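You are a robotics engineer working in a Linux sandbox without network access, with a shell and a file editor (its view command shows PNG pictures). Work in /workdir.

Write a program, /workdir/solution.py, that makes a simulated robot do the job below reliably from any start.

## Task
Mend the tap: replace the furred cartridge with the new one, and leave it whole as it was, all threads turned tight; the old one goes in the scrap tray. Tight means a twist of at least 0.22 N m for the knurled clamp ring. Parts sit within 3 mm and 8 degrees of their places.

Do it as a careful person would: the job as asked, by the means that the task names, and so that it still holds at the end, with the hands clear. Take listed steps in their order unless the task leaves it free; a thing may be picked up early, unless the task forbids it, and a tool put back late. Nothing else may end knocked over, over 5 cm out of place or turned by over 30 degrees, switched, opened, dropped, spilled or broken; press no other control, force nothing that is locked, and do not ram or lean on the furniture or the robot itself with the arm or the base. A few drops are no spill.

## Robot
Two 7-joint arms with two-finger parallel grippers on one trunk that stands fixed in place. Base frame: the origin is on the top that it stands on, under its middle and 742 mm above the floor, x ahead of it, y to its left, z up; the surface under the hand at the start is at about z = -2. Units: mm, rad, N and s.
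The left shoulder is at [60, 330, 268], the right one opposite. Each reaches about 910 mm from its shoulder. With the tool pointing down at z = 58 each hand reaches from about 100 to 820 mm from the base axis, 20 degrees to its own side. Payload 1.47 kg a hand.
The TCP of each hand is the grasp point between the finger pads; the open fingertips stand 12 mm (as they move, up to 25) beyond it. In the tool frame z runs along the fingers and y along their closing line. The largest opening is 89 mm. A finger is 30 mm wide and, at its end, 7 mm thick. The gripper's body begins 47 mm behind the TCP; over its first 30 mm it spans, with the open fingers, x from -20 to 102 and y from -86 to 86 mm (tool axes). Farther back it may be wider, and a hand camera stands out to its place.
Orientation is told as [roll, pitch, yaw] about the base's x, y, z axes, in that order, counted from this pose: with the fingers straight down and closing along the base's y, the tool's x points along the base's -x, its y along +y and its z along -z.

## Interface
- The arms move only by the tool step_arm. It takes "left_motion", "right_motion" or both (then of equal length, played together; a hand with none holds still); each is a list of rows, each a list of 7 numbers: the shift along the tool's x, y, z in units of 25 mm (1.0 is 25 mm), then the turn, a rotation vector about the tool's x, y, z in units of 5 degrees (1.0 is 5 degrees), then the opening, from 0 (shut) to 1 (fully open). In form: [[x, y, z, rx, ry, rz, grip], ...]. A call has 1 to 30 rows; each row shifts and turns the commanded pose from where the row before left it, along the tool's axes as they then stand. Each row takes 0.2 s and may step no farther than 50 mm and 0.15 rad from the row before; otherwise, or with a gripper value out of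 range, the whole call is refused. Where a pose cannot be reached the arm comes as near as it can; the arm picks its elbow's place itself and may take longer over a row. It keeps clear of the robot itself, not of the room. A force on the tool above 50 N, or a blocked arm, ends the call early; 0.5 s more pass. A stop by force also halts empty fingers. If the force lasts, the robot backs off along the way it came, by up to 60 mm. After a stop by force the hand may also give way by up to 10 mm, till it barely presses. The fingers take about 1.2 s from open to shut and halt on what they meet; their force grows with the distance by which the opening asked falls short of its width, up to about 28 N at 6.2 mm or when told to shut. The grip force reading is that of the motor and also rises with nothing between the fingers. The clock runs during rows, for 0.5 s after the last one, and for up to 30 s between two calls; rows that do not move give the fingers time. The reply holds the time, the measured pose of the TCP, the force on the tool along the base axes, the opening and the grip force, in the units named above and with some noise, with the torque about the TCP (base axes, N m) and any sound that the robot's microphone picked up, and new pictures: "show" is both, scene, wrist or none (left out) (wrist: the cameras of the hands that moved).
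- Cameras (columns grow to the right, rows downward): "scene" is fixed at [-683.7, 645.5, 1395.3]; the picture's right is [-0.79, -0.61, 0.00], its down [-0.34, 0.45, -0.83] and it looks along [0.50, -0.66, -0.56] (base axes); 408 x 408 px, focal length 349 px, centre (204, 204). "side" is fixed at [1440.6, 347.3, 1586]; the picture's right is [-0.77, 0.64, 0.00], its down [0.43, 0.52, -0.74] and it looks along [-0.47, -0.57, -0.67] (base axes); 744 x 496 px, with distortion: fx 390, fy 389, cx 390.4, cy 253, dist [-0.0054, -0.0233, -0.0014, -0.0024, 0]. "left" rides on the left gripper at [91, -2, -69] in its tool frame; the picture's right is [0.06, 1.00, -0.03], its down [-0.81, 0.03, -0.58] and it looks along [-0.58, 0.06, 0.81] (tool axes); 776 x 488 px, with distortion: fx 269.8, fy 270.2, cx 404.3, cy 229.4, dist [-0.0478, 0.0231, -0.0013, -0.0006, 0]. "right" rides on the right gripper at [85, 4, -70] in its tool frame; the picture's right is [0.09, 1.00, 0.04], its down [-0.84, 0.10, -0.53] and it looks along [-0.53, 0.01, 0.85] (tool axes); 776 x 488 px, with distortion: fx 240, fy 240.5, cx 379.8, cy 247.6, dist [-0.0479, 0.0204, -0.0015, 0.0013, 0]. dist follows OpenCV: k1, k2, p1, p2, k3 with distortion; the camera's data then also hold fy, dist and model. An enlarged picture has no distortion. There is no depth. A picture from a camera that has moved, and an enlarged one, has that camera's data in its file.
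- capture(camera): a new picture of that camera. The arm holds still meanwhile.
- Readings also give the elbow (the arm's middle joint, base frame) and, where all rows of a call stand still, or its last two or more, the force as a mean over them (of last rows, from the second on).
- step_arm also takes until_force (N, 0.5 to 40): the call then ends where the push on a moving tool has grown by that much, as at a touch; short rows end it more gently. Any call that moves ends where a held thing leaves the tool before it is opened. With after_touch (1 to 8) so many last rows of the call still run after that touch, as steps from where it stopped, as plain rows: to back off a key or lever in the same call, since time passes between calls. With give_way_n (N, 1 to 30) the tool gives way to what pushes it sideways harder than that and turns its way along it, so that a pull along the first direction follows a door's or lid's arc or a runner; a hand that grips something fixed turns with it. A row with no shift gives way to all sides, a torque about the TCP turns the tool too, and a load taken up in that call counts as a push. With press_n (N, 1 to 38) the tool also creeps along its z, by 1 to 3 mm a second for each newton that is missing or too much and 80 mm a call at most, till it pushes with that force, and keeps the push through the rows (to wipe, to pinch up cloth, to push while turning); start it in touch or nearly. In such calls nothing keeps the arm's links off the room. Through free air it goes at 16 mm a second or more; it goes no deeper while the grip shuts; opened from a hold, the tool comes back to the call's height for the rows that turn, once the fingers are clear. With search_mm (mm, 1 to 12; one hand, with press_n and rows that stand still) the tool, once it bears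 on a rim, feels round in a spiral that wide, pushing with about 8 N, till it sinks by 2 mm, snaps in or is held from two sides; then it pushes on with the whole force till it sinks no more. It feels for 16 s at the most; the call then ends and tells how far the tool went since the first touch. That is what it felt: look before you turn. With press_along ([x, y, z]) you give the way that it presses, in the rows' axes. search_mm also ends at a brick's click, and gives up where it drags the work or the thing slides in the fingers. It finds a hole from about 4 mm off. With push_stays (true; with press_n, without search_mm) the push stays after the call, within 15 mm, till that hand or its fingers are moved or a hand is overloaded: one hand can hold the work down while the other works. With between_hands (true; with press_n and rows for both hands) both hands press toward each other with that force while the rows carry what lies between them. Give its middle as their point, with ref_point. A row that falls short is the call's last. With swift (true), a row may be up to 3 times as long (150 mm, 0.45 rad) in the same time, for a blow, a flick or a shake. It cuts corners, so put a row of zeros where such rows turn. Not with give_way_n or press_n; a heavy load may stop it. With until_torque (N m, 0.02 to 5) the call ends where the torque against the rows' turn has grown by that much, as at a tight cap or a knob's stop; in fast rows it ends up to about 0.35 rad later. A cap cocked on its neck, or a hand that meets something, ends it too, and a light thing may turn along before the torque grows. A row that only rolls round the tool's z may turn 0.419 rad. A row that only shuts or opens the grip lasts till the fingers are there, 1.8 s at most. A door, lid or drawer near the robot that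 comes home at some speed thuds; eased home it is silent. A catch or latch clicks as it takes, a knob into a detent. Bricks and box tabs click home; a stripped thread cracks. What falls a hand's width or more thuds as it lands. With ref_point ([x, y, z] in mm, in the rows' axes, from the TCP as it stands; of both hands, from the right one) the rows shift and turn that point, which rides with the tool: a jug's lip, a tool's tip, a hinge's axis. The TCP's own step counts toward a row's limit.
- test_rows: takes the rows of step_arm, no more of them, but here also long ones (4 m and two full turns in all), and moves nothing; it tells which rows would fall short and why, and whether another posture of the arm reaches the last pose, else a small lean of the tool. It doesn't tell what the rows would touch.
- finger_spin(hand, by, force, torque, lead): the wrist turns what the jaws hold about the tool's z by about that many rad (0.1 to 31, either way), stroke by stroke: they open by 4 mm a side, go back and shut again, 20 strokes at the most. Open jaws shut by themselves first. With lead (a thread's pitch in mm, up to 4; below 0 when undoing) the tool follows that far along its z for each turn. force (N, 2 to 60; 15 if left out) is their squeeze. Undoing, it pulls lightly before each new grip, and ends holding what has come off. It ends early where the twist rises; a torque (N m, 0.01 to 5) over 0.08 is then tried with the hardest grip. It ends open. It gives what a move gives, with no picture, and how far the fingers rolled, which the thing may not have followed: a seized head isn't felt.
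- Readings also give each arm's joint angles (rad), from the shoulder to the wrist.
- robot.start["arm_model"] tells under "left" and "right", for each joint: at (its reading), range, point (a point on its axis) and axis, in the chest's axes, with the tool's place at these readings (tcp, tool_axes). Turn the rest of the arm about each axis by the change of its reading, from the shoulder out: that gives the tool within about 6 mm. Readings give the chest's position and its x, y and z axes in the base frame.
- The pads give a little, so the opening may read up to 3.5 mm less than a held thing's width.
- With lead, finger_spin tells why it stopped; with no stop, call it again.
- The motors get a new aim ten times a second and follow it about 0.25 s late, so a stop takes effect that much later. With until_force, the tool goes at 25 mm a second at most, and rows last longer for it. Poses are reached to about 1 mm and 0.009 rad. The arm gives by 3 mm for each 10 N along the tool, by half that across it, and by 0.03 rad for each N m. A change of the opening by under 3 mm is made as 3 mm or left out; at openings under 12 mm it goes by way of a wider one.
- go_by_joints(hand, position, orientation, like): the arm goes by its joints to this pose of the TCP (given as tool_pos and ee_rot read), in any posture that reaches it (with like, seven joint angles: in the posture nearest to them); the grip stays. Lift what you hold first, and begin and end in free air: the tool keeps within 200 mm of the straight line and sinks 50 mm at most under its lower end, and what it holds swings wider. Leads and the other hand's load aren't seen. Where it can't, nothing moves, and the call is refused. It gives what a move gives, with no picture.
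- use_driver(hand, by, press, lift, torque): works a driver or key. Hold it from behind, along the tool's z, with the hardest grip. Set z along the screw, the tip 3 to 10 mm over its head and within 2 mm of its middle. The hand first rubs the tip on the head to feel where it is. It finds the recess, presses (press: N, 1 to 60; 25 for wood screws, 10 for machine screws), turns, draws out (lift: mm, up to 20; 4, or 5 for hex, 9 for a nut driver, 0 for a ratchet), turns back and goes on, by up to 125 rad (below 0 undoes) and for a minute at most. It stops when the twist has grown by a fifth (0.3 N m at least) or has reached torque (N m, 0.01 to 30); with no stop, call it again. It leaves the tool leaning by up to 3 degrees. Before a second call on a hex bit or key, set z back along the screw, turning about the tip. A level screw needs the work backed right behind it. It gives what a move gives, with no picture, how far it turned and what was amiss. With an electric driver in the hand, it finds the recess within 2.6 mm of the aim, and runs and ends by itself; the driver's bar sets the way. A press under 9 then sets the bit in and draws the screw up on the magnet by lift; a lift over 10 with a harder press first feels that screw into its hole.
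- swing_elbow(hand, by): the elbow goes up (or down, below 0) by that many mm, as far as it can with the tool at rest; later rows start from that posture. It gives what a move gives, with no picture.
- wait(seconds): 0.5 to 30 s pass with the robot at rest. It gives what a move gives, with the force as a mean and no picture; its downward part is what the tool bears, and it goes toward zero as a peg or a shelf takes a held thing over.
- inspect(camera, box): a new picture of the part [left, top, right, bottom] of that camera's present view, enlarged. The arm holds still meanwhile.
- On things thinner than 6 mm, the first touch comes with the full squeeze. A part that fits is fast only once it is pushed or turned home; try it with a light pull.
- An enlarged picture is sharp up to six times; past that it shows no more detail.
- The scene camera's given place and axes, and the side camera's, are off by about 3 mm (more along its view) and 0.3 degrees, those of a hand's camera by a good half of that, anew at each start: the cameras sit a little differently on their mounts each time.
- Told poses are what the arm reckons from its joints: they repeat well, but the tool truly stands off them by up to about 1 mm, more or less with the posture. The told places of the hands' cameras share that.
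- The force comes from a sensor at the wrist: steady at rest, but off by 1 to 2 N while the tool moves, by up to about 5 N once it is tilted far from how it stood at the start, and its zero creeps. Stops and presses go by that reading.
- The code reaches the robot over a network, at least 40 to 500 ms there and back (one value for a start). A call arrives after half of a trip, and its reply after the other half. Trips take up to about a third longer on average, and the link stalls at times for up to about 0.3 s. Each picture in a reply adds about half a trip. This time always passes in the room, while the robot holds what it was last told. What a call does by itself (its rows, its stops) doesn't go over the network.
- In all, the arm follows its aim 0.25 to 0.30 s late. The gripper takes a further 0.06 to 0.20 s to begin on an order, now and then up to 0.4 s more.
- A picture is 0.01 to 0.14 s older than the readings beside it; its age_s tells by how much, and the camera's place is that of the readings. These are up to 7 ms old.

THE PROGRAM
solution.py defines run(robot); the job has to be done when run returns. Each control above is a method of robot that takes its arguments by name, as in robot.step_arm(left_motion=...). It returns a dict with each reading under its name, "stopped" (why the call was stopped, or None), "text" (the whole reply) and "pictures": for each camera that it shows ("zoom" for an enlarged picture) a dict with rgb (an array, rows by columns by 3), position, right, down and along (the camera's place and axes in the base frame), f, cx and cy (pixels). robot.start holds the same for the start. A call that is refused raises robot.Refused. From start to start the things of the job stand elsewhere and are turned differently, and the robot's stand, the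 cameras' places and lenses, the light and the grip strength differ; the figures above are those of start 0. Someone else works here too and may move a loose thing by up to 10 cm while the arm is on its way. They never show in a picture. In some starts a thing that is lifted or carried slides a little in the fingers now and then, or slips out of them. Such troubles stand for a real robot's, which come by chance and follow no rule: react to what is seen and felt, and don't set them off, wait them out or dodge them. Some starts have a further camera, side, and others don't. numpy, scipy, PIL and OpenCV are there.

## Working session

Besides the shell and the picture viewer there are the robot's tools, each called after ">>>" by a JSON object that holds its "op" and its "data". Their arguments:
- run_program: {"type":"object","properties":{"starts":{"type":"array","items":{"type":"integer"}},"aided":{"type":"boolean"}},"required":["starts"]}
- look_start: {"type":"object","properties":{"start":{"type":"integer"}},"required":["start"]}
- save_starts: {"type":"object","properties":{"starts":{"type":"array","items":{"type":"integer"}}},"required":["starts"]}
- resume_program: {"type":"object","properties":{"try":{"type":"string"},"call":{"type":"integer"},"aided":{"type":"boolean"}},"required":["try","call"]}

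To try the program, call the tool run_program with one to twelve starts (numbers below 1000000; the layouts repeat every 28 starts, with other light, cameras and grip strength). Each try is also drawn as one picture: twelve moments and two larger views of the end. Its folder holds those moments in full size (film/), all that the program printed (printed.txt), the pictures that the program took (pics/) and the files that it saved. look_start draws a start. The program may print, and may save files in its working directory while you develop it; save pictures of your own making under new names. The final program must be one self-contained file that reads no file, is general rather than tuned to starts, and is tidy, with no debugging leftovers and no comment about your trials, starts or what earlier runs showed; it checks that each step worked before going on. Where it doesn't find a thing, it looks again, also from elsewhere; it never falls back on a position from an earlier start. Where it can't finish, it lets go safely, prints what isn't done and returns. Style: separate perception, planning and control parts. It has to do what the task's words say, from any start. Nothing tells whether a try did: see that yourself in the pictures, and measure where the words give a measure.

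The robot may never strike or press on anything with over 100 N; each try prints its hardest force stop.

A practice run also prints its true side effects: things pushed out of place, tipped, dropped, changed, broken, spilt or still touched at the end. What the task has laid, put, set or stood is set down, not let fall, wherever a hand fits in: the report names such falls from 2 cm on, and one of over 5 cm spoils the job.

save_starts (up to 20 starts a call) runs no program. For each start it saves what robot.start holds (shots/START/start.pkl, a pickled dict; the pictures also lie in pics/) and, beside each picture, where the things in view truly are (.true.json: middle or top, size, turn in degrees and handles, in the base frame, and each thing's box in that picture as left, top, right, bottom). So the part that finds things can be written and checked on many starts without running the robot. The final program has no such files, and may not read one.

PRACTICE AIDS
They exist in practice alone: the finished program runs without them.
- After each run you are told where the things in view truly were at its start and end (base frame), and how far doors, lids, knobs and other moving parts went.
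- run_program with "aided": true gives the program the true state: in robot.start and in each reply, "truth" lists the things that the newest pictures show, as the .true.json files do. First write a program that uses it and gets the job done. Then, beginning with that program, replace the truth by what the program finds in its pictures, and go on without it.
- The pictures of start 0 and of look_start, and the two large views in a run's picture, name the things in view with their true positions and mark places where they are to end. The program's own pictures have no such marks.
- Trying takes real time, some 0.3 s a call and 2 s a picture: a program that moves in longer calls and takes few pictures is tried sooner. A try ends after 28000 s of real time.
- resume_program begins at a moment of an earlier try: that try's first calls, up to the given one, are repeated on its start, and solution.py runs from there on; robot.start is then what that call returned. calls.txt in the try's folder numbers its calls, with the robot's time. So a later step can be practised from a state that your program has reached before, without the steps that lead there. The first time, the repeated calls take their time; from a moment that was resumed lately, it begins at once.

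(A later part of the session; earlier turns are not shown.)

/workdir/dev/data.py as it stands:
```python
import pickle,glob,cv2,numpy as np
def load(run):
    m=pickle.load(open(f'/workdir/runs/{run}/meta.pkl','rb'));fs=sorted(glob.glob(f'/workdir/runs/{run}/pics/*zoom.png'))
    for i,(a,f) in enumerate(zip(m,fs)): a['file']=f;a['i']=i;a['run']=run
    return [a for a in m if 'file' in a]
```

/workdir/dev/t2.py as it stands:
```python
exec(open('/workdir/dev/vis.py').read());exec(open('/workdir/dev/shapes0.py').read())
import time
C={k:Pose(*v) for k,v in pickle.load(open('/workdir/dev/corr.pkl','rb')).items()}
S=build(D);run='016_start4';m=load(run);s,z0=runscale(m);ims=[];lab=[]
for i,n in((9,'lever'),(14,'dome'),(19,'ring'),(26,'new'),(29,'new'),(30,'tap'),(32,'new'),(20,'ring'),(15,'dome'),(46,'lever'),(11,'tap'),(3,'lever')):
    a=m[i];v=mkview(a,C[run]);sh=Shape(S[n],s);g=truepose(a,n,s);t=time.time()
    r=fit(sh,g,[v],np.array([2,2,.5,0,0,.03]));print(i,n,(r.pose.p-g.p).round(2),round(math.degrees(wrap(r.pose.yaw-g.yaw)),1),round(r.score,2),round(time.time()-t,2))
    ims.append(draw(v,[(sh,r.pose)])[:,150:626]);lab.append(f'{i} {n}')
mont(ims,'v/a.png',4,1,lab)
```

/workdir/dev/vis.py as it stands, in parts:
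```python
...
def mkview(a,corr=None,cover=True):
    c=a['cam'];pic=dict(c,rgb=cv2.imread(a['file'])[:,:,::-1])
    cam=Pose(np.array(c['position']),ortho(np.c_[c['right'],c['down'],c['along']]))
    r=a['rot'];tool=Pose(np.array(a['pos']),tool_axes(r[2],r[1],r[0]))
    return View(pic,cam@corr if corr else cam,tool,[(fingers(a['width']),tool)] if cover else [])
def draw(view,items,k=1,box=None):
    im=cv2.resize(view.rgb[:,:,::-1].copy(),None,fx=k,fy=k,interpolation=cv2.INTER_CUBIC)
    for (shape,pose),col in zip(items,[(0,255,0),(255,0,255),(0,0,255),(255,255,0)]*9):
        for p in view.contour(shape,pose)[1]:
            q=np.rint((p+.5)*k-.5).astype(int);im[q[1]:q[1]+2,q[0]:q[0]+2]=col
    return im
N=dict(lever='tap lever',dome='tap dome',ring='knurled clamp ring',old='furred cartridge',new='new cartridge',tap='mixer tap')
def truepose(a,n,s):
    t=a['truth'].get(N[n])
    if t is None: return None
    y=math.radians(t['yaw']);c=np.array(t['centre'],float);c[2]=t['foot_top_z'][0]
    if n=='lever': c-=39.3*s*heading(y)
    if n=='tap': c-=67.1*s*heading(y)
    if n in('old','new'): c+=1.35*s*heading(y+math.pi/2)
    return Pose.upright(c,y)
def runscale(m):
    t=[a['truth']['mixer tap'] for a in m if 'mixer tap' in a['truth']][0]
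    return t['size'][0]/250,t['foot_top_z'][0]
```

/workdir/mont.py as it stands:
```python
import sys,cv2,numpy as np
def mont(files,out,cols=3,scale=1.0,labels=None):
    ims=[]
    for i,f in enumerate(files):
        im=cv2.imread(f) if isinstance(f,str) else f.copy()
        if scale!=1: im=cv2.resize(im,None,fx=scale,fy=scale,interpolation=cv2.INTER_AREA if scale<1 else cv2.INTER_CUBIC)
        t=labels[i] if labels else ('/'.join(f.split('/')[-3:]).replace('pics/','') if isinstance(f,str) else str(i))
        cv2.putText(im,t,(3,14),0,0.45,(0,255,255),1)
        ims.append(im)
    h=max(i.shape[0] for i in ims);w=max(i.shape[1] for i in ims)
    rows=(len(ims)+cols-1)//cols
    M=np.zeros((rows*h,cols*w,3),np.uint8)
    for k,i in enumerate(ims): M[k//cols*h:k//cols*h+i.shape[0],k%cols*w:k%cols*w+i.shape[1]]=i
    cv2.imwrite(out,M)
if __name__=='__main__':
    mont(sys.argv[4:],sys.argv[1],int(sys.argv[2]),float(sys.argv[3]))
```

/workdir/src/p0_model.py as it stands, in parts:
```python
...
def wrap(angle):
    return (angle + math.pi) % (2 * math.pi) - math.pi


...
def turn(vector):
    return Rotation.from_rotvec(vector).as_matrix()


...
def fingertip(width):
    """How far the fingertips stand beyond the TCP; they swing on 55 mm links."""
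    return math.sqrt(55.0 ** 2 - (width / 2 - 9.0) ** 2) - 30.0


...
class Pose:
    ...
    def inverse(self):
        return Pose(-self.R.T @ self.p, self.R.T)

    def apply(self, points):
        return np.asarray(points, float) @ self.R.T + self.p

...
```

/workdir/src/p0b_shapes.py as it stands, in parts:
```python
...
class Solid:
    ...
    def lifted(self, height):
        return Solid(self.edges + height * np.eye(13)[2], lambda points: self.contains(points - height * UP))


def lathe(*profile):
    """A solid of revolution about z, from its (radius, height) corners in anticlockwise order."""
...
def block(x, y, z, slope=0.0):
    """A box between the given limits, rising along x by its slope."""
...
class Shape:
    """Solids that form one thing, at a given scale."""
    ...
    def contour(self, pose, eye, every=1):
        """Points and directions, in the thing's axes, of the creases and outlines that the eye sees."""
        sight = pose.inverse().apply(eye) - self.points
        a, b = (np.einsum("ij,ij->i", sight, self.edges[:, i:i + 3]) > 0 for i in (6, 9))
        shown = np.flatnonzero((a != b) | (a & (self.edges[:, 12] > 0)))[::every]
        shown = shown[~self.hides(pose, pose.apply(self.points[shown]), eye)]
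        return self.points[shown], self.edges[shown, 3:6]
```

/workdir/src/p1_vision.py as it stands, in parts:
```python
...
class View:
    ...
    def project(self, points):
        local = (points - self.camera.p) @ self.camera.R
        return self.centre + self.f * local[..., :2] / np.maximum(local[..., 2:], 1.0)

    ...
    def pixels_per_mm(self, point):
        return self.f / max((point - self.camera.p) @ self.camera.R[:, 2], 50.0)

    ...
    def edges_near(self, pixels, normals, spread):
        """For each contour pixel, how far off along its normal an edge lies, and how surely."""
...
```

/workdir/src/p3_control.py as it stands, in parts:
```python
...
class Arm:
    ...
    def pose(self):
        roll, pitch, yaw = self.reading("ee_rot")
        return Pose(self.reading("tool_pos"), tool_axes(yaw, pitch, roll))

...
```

View /workdir/v/a.png

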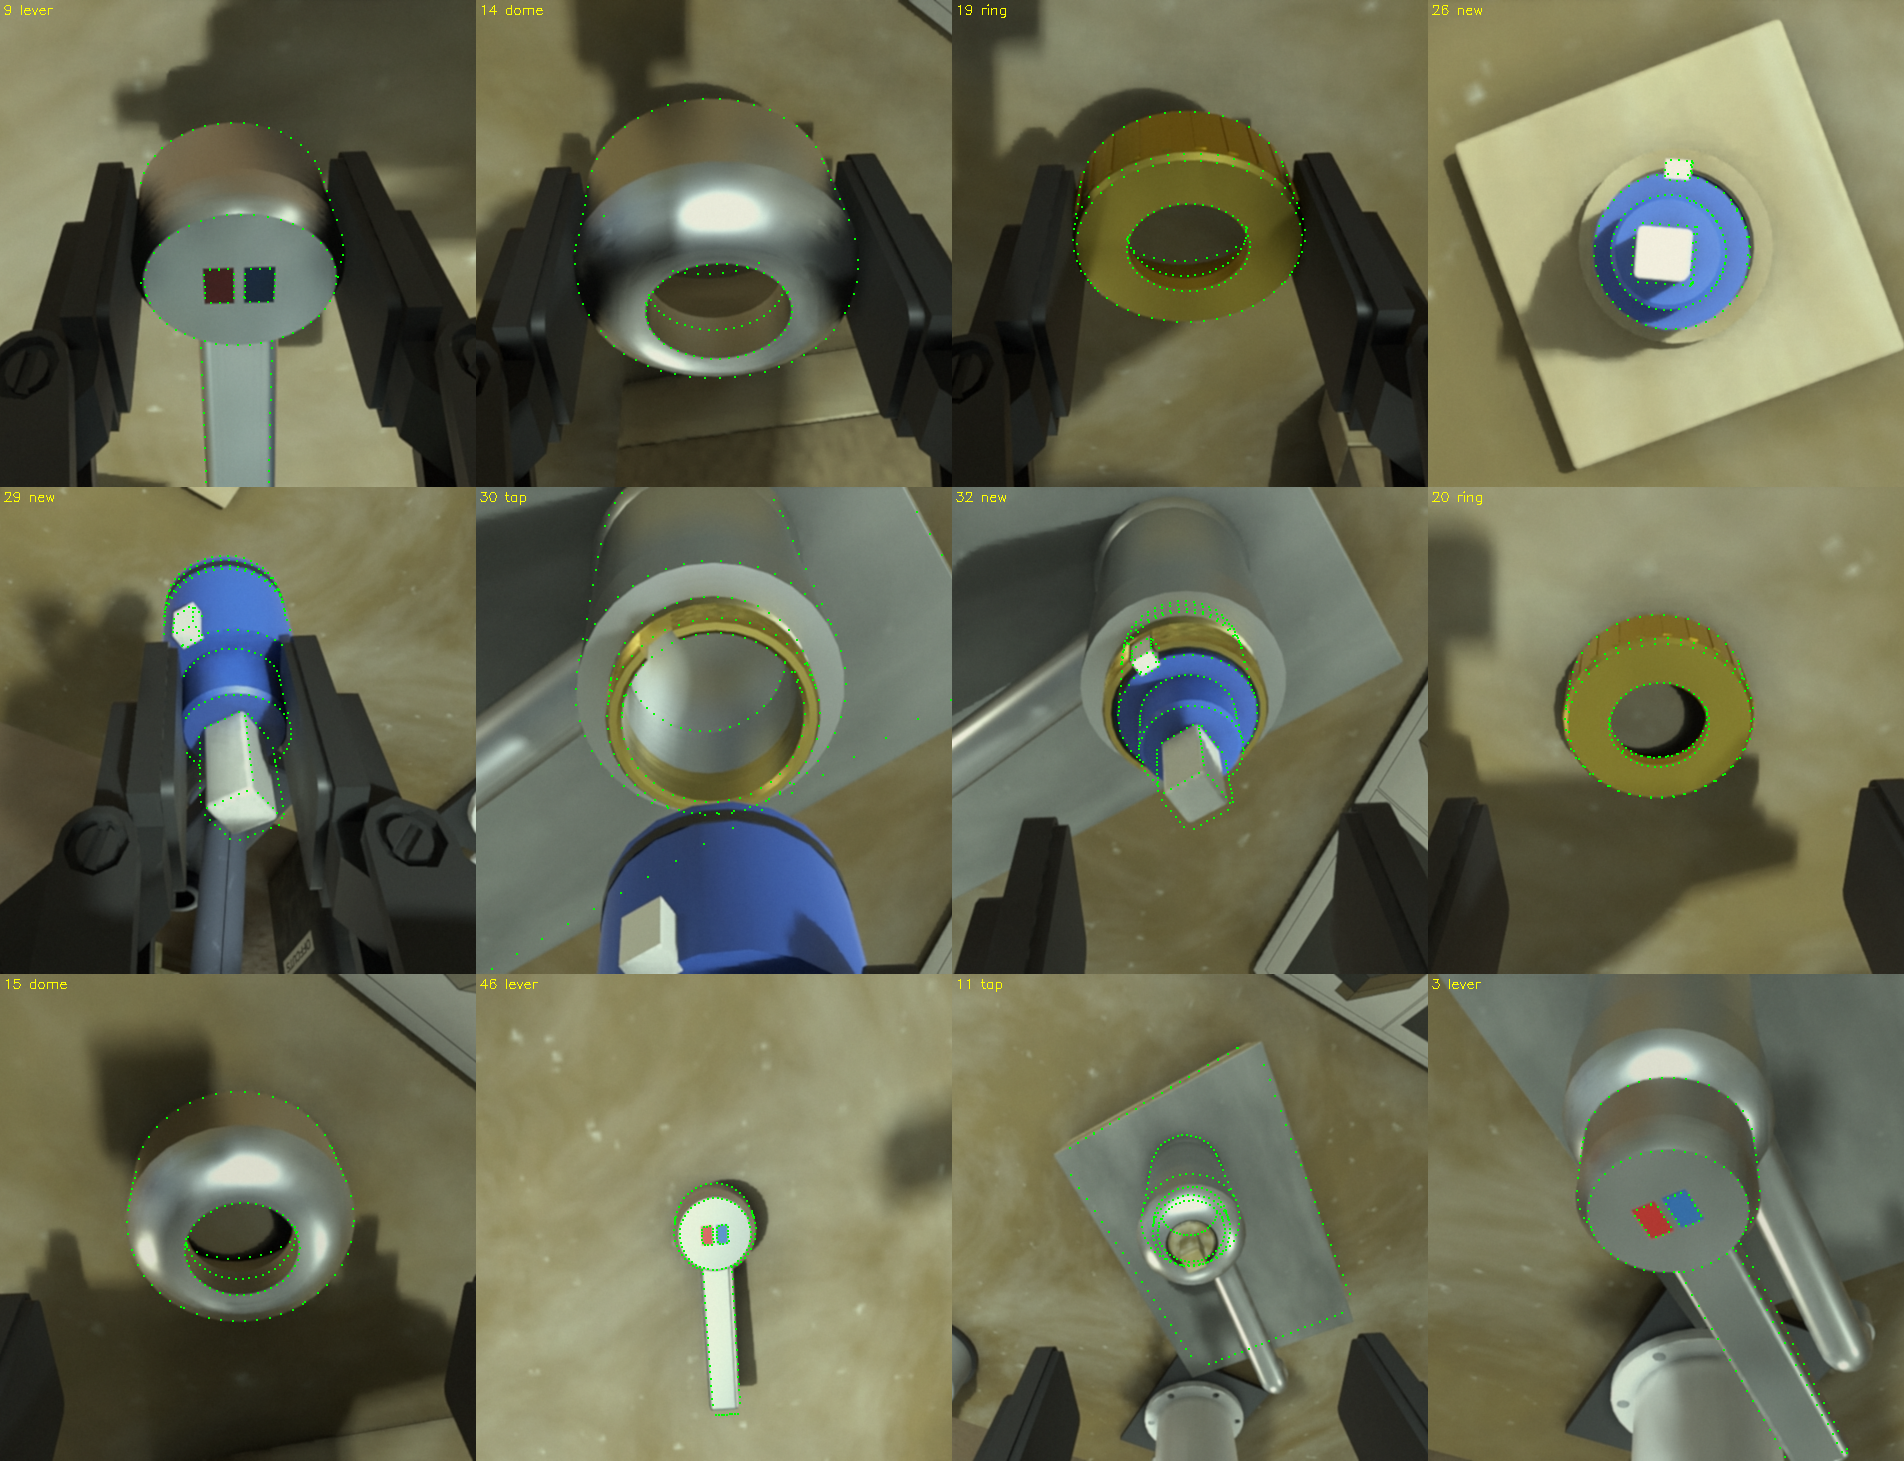

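```bash
cd /workdir && cat > dev/shapes0.py <<'E'
D=dict(lr=21.05,lz1=17.,lrt=18.,lz2=24.,mx=4.6,my0=1.,my1=6.6,hw=8.,hz0=8.5,hz1=15.5,hs=.18,hx=98.5,
 dr=26.85,dz1=19.5,dr2=25.3,dr3=22.3,dr4=17.5,dz=29.,dh=12.8,dh2=20.,
 rr=23.0,rz1=13.8,rrt=22.0,rz=15.,rh=12.0,rz2=11.,
 cr=16.5,cz=34.5,cn=11.4,cz2=48.5,cs=5.0,cz3=67.0,lw=2.7,ly0=-19.4,ly1=-15.,lz0=26.5,lzt=34.,sr=16.7,sz0=3.,sz1=6.5,
 tr=26.85,tz=152.,nr=20.,nz=165.3,ni=17.2,px0=-57.9,px1=192.1,py=81.75,pz=57.)
try: D.update(pickle.load(open('/workdir/dev/D.pkl','rb')))
except Exception: pass
def build(D):
    globals().update(D)
    return dict(
    lever=[lathe((0,0),(lr,0),(lr,lz1),(lrt,lz2),(0,lz2)),block((-mx,mx),(my0,my1),(lz2,lz2+.1)),block((-mx,mx),(-my1,-my0),(lz2,lz2+.1)),block((15,hx),(-hw,hw),(hz0,hz1),hs)],
    dome=[lathe((dr,0),(dr,dz1),(dr2,24),(dr3,27),(dr4,dz),(dh,dz),(dh,dh2),(24,dh2),(24,0))],
    ring=[lathe((rr,0),(rr,rz1),(rrt,rz),(rh,rz),(rh,rz2),(20,rz2),(20,0))],
    new=[lathe((0,0),(cr,0),(cr,cz),(cn,cz),(cn,cz2),(0,cz2)),lathe((15,sz0),(sr,sz0),(sr,sz1),(15,sz1)),block((-cs,cs),(-cs,cs),(cz2,cz3)),block((-lw,lw),(ly0,ly1),(lz0,lzt))],
    tap=[lathe((0,pz),(tr,pz),(tr,tz),(nr,tz),(nr,nz),(ni,nz),(ni,131),(0,131)),block((px0,px1),(-py,py),(pz-.1,pz))])
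SEAT=dict(lever=183.9,dome=152,ring=155,new=131.3)
def fingers(w):
    t=fingertip(w)
    return Shape([block((-16,16),sorted((s*(w/2-.5),s*(w/2+a))),(-60,t-b)) for s in(1,-1) for a,b in((9,-1),(16,18),(42,45))])
E
cat > dev/bundle.py <<'E'
exec(open('/workdir/dev/vis.py').read());exec(open('/workdir/dev/shapes0.py').read())
from scipy.spatial import cKDTree
C={k:Pose(*v) for k,v in pickle.load(open('/workdir/dev/corr.pkl','rb')).items()}
runs=list(C);M={r:load(r) for r in runs};s0={r:runscale(M[r])[0] for r in runs};sc=dict(s0)
X={r:np.r_[C[r].p,Rotation.from_matrix(C[r].R).as_rotvec()] for r in runs}
keys=list(D);nd=len(keys);off={};D0=dict(D)
for it,mm in enumerate(eval(sys.argv[1])):
    S=build(D);E={n:Shape(v).edges[:,:3] for n,v in S.items()};dE={n:{} for n in S}
    for j,k in enumerate(keys):
        for sg in(1e-5,-1e-5):
            S2=build({**D,k:D[k]+sg});E2={n:Shape(v).edges[:,:3] for n,v in S2.items()}
            if all(len(E2[n])==len(E[n]) for n in S): break
        for n in S:
            d=(E2[n]-E[n])/sg
            if abs(d).max()>0: dE[n][j]=d
    tree={n:cKDTree(E[n]) for n in S}
    n_=nd+7*len(runs);H=np.zeros((n_,n_));g=np.zeros(n_);back=[];tot={}
    for ri,r in enumerate(runs):
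        s=sc[r];SH={n:Shape(v,s) for n,v in S.items()};SH['old']=SH['new']
        for a in M[r]:
            if a['tag']=='survey': continue
            v=mkview(a,Pose(X[r][:3],turn(X[r][3:])));fc=v.cover;P={}
            for n in N:
                t=truepose(a,n,s)
                if t is not None and a['truth'][N[n]]['tilt']<2:
                    o=off.setdefault((r,a['i'],n),np.zeros(6));P[n]=Pose(t.p+o[:3],turn(o[3:])@t.R)
            for n in P:
                if n=='old': continue
                v.cover=fc+[(SH[k],P[k]) for k in P if k!=n]
                pts,px,nr_=v.contour(SH[n],P[n])
                if len(pts)<40: continue
                k=v.pixels_per_mm(pts.mean(0))
                if k<2 and n!='tap': continue
                tol=max(1,mm*k);o,w=v.edges_near(px,nr_,tol);idx=tree[n].query(P[n].inverse().apply(pts)/s)[1]
                sl=lambda m:((v.project(pts+1e-3*m)-px)*nr_).sum(1)*1e3
                A=np.zeros((n_,len(pts)))
                for j,d in dE[n].items(): A[j]=sl(d[idx]@P[n].R.T*s)
                b=nd+7*ri
                for j in range(3): A[b+j]=-sl(v.camera.R[:,j]);A[b+3+j]=-sl(np.cross(v.camera.R[:,j],pts-v.camera.p))
                A[b+6]=sl(pts-P[n].p)
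                B=np.array([sl(m) for m in[*np.eye(3),*(np.cross(x,pts-P[n].p) for x in np.eye(3))]])
                W=w/tol**2;t=.008 if a['tag']=='held '+n else .002;pr=np.diag(1/np.array([.6,.6,.5,t,t,.006])**2)
                Bi=np.linalg.inv(B*W@B.T+pr);gb=B*W@o-pr@off[r,a['i'],n];AB=A*W@B.T
                H+=A*W@A.T-AB@Bi@AB.T;g+=A*W@o-AB@Bi@gb;back.append(((r,a['i'],n),Bi,gb,AB));tot.setdefault(n,[]).append(w.mean())
    sg=np.r_[[.02 if k=='hs' else 1. for k in keys],np.tile([2,2,2.5,.004,.004,.004,.0015],len(runs))]
    cur=np.r_[[D[k]-D0[k] for k in keys],np.concatenate([np.r_[X[r],sc[r]-s0[r]] for r in runs])]
    d=np.linalg.solve(H+np.diag(1/sg**2),g-cur/sg**2)
    for j,k in enumerate(keys): D[k]+=d[j]
    for ri,r in enumerate(runs): X[r]+=d[nd+7*ri:nd+7*ri+6];sc[r]+=d[nd+7*ri+6]
    for key,Bi,gb,AB in back: off[key]+=Bi@(gb-AB.T@d)
print({n:round(float(np.mean(t)),3) for n,t in tot.items()})
print({k:round(float(v),2) for k,v in D.items()})
for r in runs: print(r,X[r][:3].round(2),(X[r][3:]*1000).round(1),round(sc[r]-s0[r],4))
for n in S:
    o=np.array([v for k,v in off.items() if k[2]==n and v.any()]);print(n,len(o),o[:,:3].mean(0).round(2),o[:,:3].std(0).round(2))
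pickle.dump(D,open('/workdir/dev/D.pkl','wb'));pickle.dump({r:(X[r][:3],turn(X[r][3:])) for r in runs},open('/workdir/dev/corr.pkl','wb'))
E
time python3 dev/bundle.py "[1.5,1.2,1,.8,.7,.6,.5,.4,.35,.35,.3,.3]"
```

```text
{'lever': 0.843, 'tap': 0.574, 'dome': 0.653, 'ring': 0.778, 'new': 0.625}
{'lr': 20.97, 'lz1': 19.66, 'lrt': 18.12, 'lz2': 23.78, 'mx': 4.8, 'my0': 0.94, 'my1': 6.7, 'hw': 8.01, 'hz0': 12.41, 'hz1': 18.35, 'hs': 0.14, 'hx': 97.31, 'dr': 27.2, 'dz1': 19.3, 'dr2': 24.94, 'dr3': 19.72, 'dr4': 17.5, 'dz': 28.13, 'dh': 12.71, 'dh2': 19.49, 'rr': 23.74, 'rz1': 11.49, 'rrt': 22.46, 'rz': 14.02, 'rh': 11.96, 'rz2': 11.06, 'cr': 16.68, 'cz': 33.17, 'cn': 11.55, 'cz2': 45.7, 'cs': 4.62, 'cz3': 65.49, 'lw': 2.69, 'ly0': -19.54, 'ly1': -15.29, 'lz0': 24.41, 'lzt': 33.45, 'sr': 16.78, 'sz0': 2.42, 'sz1': 5.39, 'tr': 26.34, 'tz': 150.46, 'nr': 19.99, 'nz': 163.4, 'ni': 17.73, 'px0': -57.28, 'px1': 191.83, 'py': 81.43, 'pz': 58.0}
016_start1 [0.14 0.57 2.17] [ 0.8  0.4 -2.3] 0.0016
016_start3 [ 1.71  0.71 -0.65] [ 1.9  1.7 -1.2] 0.0007
016_start4 [-0.16  0.1   0.54] [ 0.2  0.1 -4.4] 0.0008
016_start5 [ 0.74 -2.61  2.02] [1.3 1.6 3.1] 0.003
018_start12 [-0.18  0.85  2.84] [ 1.3 -0.2  4.5] 0.0
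018_start14 [-2.07 -0.32  2.09] [ 0.1  6.8 -5.5] 0.0016
018_start18 [ 1.17 -0.94  2.85] [ 3.1  6.  -7.3] 0.0023
018_start2 [-0.67  1.7   5.26] [-3.9 -1.7  5.5] 0.0011
018_start3 [ 1.43  0.87 -0.44] [ 3.5  2.1 -0.7] -0.0002
018_start31 [-0.83  0.84 -1.39] [ 1.   1.6 -1.5] -0.0008
018_start6 [-0.53 -0.44  4.23] [ 3.3 -2.6 -0.4] 0.0002
018_start8 [ 1.38 -1.1   1.67] [ 1.1 -1.   1.3] 0.0012
lever 121 [-0.09 -0.06 -0.07] [0.51 0.47 0.36]
dome 96 [ 0.08 -0.08  0.07] [0.34 0.36 0.24]
ring 37 [ 0.03 -0.2   0.1 ] [0.41 0.47 0.37]
new 51 [-0.2  -0.26  0.09] [0.47 0.57 0.32]
tap 137 [ 0.01  0.02 -0.01] [0.43 0.43 0.18]
real	2m22.836s
user	4m30.379s
sys	0m6.420s
```

```bash
cd /workdir && cp dev/corr.pkl dev/corr_b.pkl && sed -e 's#^pickle.dump.*##' -e "s#    C\[run\]=.*#    print('   sd',np.sqrt(np.diag(np.linalg.inv(o.jac.T@o.jac)))[:9].round(2),o.status,o.nfev,[tuple(t.inverse().apply(top).round().astype(int).tolist()) for t in told])#" dev/t1.py > dev/t1b.py && python3 dev/t1b.py | head -14
```

```text
016_start1 [ 0.14  0.72 -0.07 -0.23  0.08 -0.28] [-0.51 -0.34  0.53] sep 7.71 rms px 0.67
   sd [0.55 0.55 2.   2.91 2.88 3.02 0.09 0.07 0.19] 2 17 [(0, 1, 189), (0, 0, 189), (0, 0, 189), (0, 1, 190), (0, 0, 189), (0, -1, 189)]
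016_start3 [ 1.8   0.66 -0.09 -0.25  0.57  0.02] [ 0.1  -0.03 -0.27] sep 7.62 rms px 0.31
   sd [0.57 0.55 1.98 2.91 3.02 3.   0.07 0.06 0.16] 3 19 [(-1, 1, 190), (1, 1, 189), (-1, 0, 189), (0, 1, 189), (0, 0, 189), (0, 0, 189)]
016_start4 [ 0.02  0.35 -0.25 -0.21 -0.07 -0.17] [-0.1  -0.27 -0.61] sep 7.69 rms px 0.47
   sd [0.55 0.56 2.02 2.9  2.88 3.01 0.07 0.07 0.19] 2 19 [(0, -1, 190), (0, -1, 190), (0, -1, 190), (0, 0, 189), (0, 0, 190), (0, -1, 191)]
016_start5 [ 1.1  -2.91  0.24  0.9   0.71 -0.37] [0.56 0.14 0.03] sep 7.75 rms px 0.21
   sd [0.56 0.6  1.66 3.1  2.94 2.97 0.07 0.06 0.15] 2 15 [(0, 1, 190), (0, 0, 190), (-1, 7, 198), (0, 0, 190), (0, 0, 190), (0, 0, 190)]
018_start12 [ 0.21  0.14  1.9  -3.41 -2.2   3.65] [-0.32  0.04  0.01] sep 7.69 rms px 0.81
   sd [0.44 0.5  0.49 2.87 3.02 2.3  0.09 0.07 0.5 ] 3 23 [(-19, -52, 147), (-15, 25, 154), (-15, -20, 129), (-13, 23, 154), (-19, -50, 147)]
018_start14 [-1.58  0.22  1.14  1.45  2.75 -5.77] [-0.31 -0.2   0.04] sep 7.7 rms px 0.16
   sd [0.38 0.38 0.42 1.71 2.52 0.87 0.03 0.04 0.49] 2 26 [(11, -68, 142), (12, 6, 156), (10, -35, 129), (14, 7, 156), (12, -69, 142)]
018_start18 [ 1.17 -1.89  1.95 -6.16  7.41 -3.93] [-0.71 -0.    0.14] sep 7.67 rms px 0.55
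   sd [0.52 0.47 0.44 2.35 3.43 1.14 0.04 0.04 0.51] 2 20 [(-1, -71, 145), (4, 3, 161), (3, -39, 133), (4, 2, 160), (1, -72, 144)]
```

```bash
cd /workdir && for r in 016_start3 016_start4; do tail -16 runs/$r/log.txt | cut -c1-150; python3 -c "
import sys;sys.path.insert(0,'dev')
from data import *
m=load('$r')
for k in('mixer tap','tap lever','tap dome','new cartridge'): 
  t=[a['truth'][k] for a in m if k in a['truth']][-1];print(k,t['size'],t['foot_top_z'],t['centre'])"; done
```

```text
446 792.0 l 2 [195.9, -34.8, 262.2] [-0.1, 0.0, 62.9] F [-0.8, 0.3, -0.8] T [-0.07, -0.13, 0.0] w 0.0 23.0  
447 794.9 l 12 [196.3, -34.9, 227.9] [-0.1, 0.0, 62.9] F [-1.0, 0.4, 0.0] T [-0.03, -0.14, 0.0] w 0.0 22.8 {'until_force': 4} stopped in row 11 (left 
448 796.2 l 3 [196.4, -35.0, 227.9] [-0.2, -0.1, 63.0] F [-1.2, 1.4, 3.4] T [0.06, -0.1, 0.0] w 0.0 23.1  
449 797.5 l 3 [196.4, -34.9, 227.8] [-0.3, -0.1, 63.0] F [-0.8, 1.9, 8.1] T [0.16, -0.12, -0.01] w 0.0 22.4  
450 798.8 l 3 [196.5, -34.9, 227.7] [-0.4, -0.1, 63.0] F [-1.5, 3.8, 12.1] T [0.21, -0.13, -0.01] w 0.0 22.6  
451 800.1 l 3 [196.8, -35.1, 227.5] [-0.4, -0.2, 63.0] F [-2.7, 6.3, 17.9] T [0.3, -0.09, 0.0] w 0.0 22.6  
452 801.4 l 3 [196.8, -35.1, 227.5] [-0.5, -0.1, 63.0] F [-2.1, 6.4, 21.1] T [0.33, -0.1, -0.01] w 0.0 22.8  
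453 802.6 l 3 [196.8, -35.1, 227.5] [-0.7, 0.0, 63.0] F [-2.0, 4.8, 23.3] T [0.3, -0.09, 0.0] w 0.0 22.8  
454 803.9 l 3 [196.9, -35.1, 227.4] [-0.9, 0.1, 63.0] F [-1.7, 5.4, 28.0] T [0.34, -0.09, -0.01] w 0.0 22.3  
455 805.2 l 3 [197.0, -35.1, 227.4] [-0.9, 0.1, 63.0] F [-2.4, 7.1, 31.8] T [0.38, -0.07, -0.02] w 0.0 22.6  
456 806.5 l 3 [197.2, -35.0, 227.3] [-1.1, 0.3, 63.0] F [-3.3, 7.0, 36.3] T [0.4, -0.05, 0.01] w 0.0 22.4  
457 807.8 l 3 [197.2, -35.0, 227.2] [-1.3, 0.3, 63.0] F [-2.7, 6.9, 39.3] T [0.44, -0.04, 0.0] w 0.0 22.5  
458 809.1 l 3 [197.3, -34.9, 227.1] [-1.5, 0.4, 63.0] F [-2.2, 7.9, 44.2] T [0.44, -0.05, 0.0] w 0.0 22.1  
459 810.4 l 2 [196.8, -34.7, 277.4] [-0.2, 0.0, 63.0] F [-1.0, 0.0, -0.9] T [-0.02, -0.15, -0.02] w 0.0 22.4  
460 812.6 l 2 [196.7, -34.8, 277.1] [-0.1, 0.0, 62.9] F [-0.9, -0.1, -0.9] T [-0.01, -0.14, -0.01] w 88.9 0.1  
461 PIC 52 left near lever
mixer tap [242.0, 158.0, 160.0] [-4.0, 156.0] [189.0, -99.0, 76.0]
tap lever [117.0, 41.0, 33.0] [175.0, 214.0] [180.0, -69.0, 195.0]
tap dome [52.0, 52.0, 28.0] [146.0, 177.0] [195.0, -34.0, 162.0]
new cartridge [32.0, 35.0, 65.0] [129.0, 196.0] [195.0, -34.0, 163.0]
382 799.9 r 2 [343.6, -159.2, 275.0] [0.3, -0.1, -125.0] F [-0.1, 1.1, 0.3] T [-0.17, -0.02, -0.01] w 0.0 22.7  
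383 803.1 r 13 [344.0, -158.3, 243.0] [0.4, 0.0, -125.0] F [-0.2, 1.0, 0.2] T [-0.14, -0.05, -0.03] w 0.0 22.8 {'until_force': 4} stopped in row 11 (r
384 804.9 r 3 [343.4, -158.4, 240.4] [0.3, -0.1, -125.0] F [-0.2, 1.2, 0.4] T [-0.17, -0.04, -0.02] w 0.0 22.6  
385 806.5 r 3 [343.8, -158.3, 239.2] [0.4, 0.2, -124.9] F [0.9, 2.5, 2.7] T [-0.11, -0.1, -0.02] w 0.0 22.4  
386 808.1 r 3 [343.2, -158.5, 235.0] [0.3, -0.1, -125.0] F [-0.2, 0.8, 0.2] T [-0.12, -0.03, -0.02] w 0.0 22.8  
387 809.7 r 3 [343.3, -158.9, 232.8] [0.3, -0.1, -125.0] F [-0.2, 1.1, 0.3] T [-0.16, -0.03, -0.01] w 0.0 22.5  
388 811.3 r 3 [343.8, -158.6, 230.4] [0.4, 0.0, -125.0] F [-0.1, 0.9, 2.0] T [-0.13, -0.05, -0.02] w 0.0 23.0  
389 812.9 r 3 [343.8, -158.6, 230.3] [0.3, 0.0, -125.0] F [-2.1, -0.3, 7.0] T [-0.16, 0.05, -0.01] w 0.0 22.1  
390 814.5 r 3 [343.8, -158.6, 230.3] [0.5, 0.0, -125.0] F [-2.4, -2.8, 10.7] T [-0.24, 0.03, 0.02] w 0.0 22.2  
391 816.2 r 3 [343.9, -158.7, 230.2] [0.5, 0.1, -125.0] F [-4.5, -1.1, 15.8] T [-0.24, 0.15, -0.01] w 0.0 21.9  
392 817.9 r 3 [344.1, -158.8, 230.2] [0.3, 0.1, -124.9] F [-2.5, -1.3, 18.5] T [-0.29, 0.11, -0.01] w 0.0 22.5  
393 819.5 r 3 [344.2, -158.9, 230.1] [0.4, 0.1, -124.9] F [-4.5, -2.5, 22.4] T [-0.31, 0.15, 0.0] w 0.0 22.2  
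394 821.2 r 3 [343.9, -158.9, 229.2] [0.4, 0.1, -124.9] F [-5.8, -1.7, 26.4] T [-0.33, 0.22, -0.02] w 0.0 22.4  heard: snap
395 822.6 r 2 [343.2, -159.4, 278.2] [0.1, -0.2, -125.0] F [-0.2, 1.1, 0.1] T [-0.16, -0.04, -0.03] w 0.0 22.6  
396 825.2 r 2 [343.3, -159.3, 278.6] [0.0, -0.3, -124.9] F [-0.3, 1.2, 0.2] T [-0.16, -0.05, -0.02] w 88.8 0.1  
397 PIC 52 right near lever
mixer tap [255.0, 167.0, 169.0] [-7.0, 162.0] [304.0, -215.0, 77.0]
tap lever [123.0, 43.0, 34.0] [181.0, 215.0] [322.0, -192.0, 198.0]
tap dome [55.0, 55.0, 29.0] [148.0, 178.0] [345.0, -159.0, 163.0]
new cartridge [34.0, 37.0, 69.0] [127.0, 196.0] [344.0, -159.0, 162.0]
```

```bash
cd /workdir && sed -i "s/run='016_start4'/run=sys.argv[1]/" dev/t2.py && python3 dev/t2.py 016_start5
```

```text
9 lever [-0.29 -1.42  0.8 ] -0.3 0.78 0.12
14 dome [ 0.89 -0.58  0.44] -0.3 0.68 0.03
19 ring [ 0.52 -0.28 -0.2 ] 0.2 0.81 0.03
26 new [ 0.12 -1.88  0.38] 0.3 0.77 0.05
29 new [ 0.55 -0.22  0.72] -1.5 0.68 0.05
30 tap [ 0.72 -0.61  0.93] 0.2 0.64 0.04
32 new [-0.35 -0.71  0.45] 0.1 0.58 0.05
20 ring [ 0.6  -1.11 -0.14] 0.0 0.84 0.03
15 dome [ 0.5  -0.16  0.22] -0.3 0.64 0.03Traceback (most recent call last):
  File "/workdir/dev/t2.py", line 6, in <module>
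    a=m[i];v=mkview(a,C[run]);sh=Shape(S[n],s);g=truepose(a,n,s);t=time.time()
      ~^^^
IndexError: list index out of range
```

View /workdir/v/a.png

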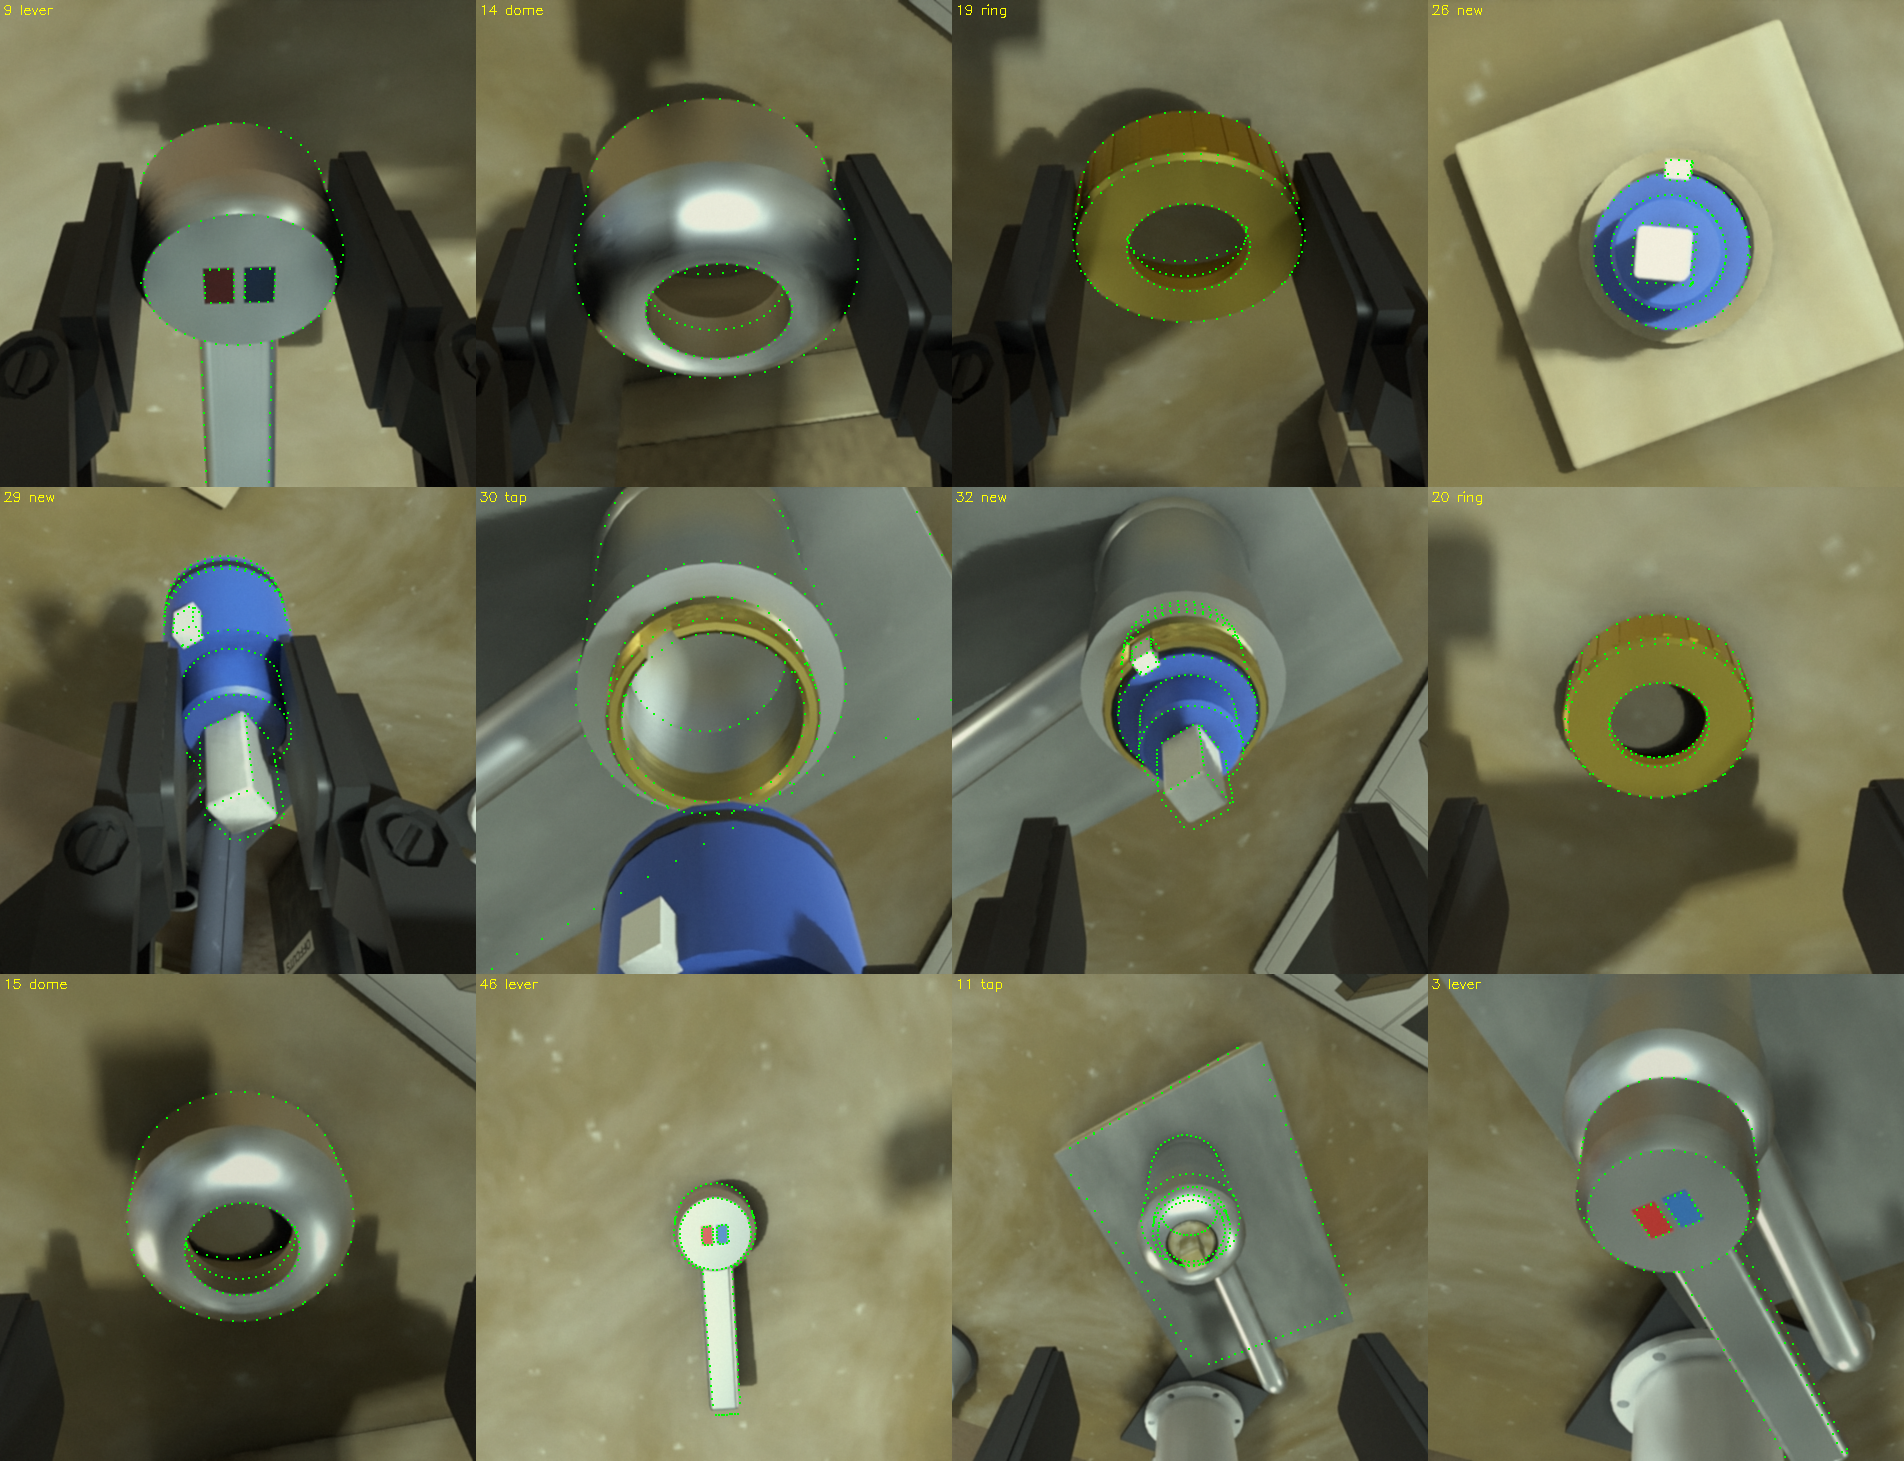

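```bash
cd /workdir && cat > dev/t2.py <<'E'
exec(open('/workdir/dev/vis.py').read());exec(open('/workdir/dev/shapes0.py').read())
C={k:Pose(*v) for k,v in pickle.load(open('/workdir/dev/corr.pkl','rb')).items()}
S=build(D);ims=[];lab=[]
S['all']=S['tap']+[x.lifted(SEAT[n]) for n in SEAT for x in S[n]]+[block((20,150),(-11,11),(85,107),.1)]
for run,i,n in(('016_start5',14,'dome'),('016_start3',29,'new'),('016_start5',30,'tap'),('018_start2',3,'all'),('018_start6',5,'all'),('018_start3',0,'all')):
    m=load(run);s,z0=runscale(m);a=m[i];v=mkview(a,C[run]);sh=Shape(S[n],s);g=truepose(a,n if n!='all' else 'tap',s)
    r=fit(sh,g,[v],np.array([2,2,.5,0,0,.03]));print(i,n,(r.pose.p-g.p).round(2),round(math.degrees(wrap(r.pose.yaw-g.yaw)),1),round(r.score,2))
    im=draw(v,[(sh,r.pose)],2);c=(v.contour(sh,r.pose)[1].mean(0)*2).astype(int);x=np.clip(c[0]-300,0,im.shape[1]-600);y=np.clip(c[1]-300,0,im.shape[0]-600)
    ims.append(im[y:y+600,x:x+600]);lab.append(f'{i} {n}')
mont(ims,'v/a.png',3,1,lab)
E
rm v/a.png; python3 dev/t2.py
```

```text
14 dome [ 0.89 -0.58  0.44] -0.3 0.68
29 new [-0.84  0.45  0.02] 2.1 0.66
30 tap [ 0.72 -0.61  0.93] 0.2 0.64
3 all [ 1.17  0.11 -0.48] 0.2 0.54
5 all [ 1.   -0.72  0.13] 0.2 0.61
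0 all [ 2.33  0.15 -1.04] 0.0 0.58
```

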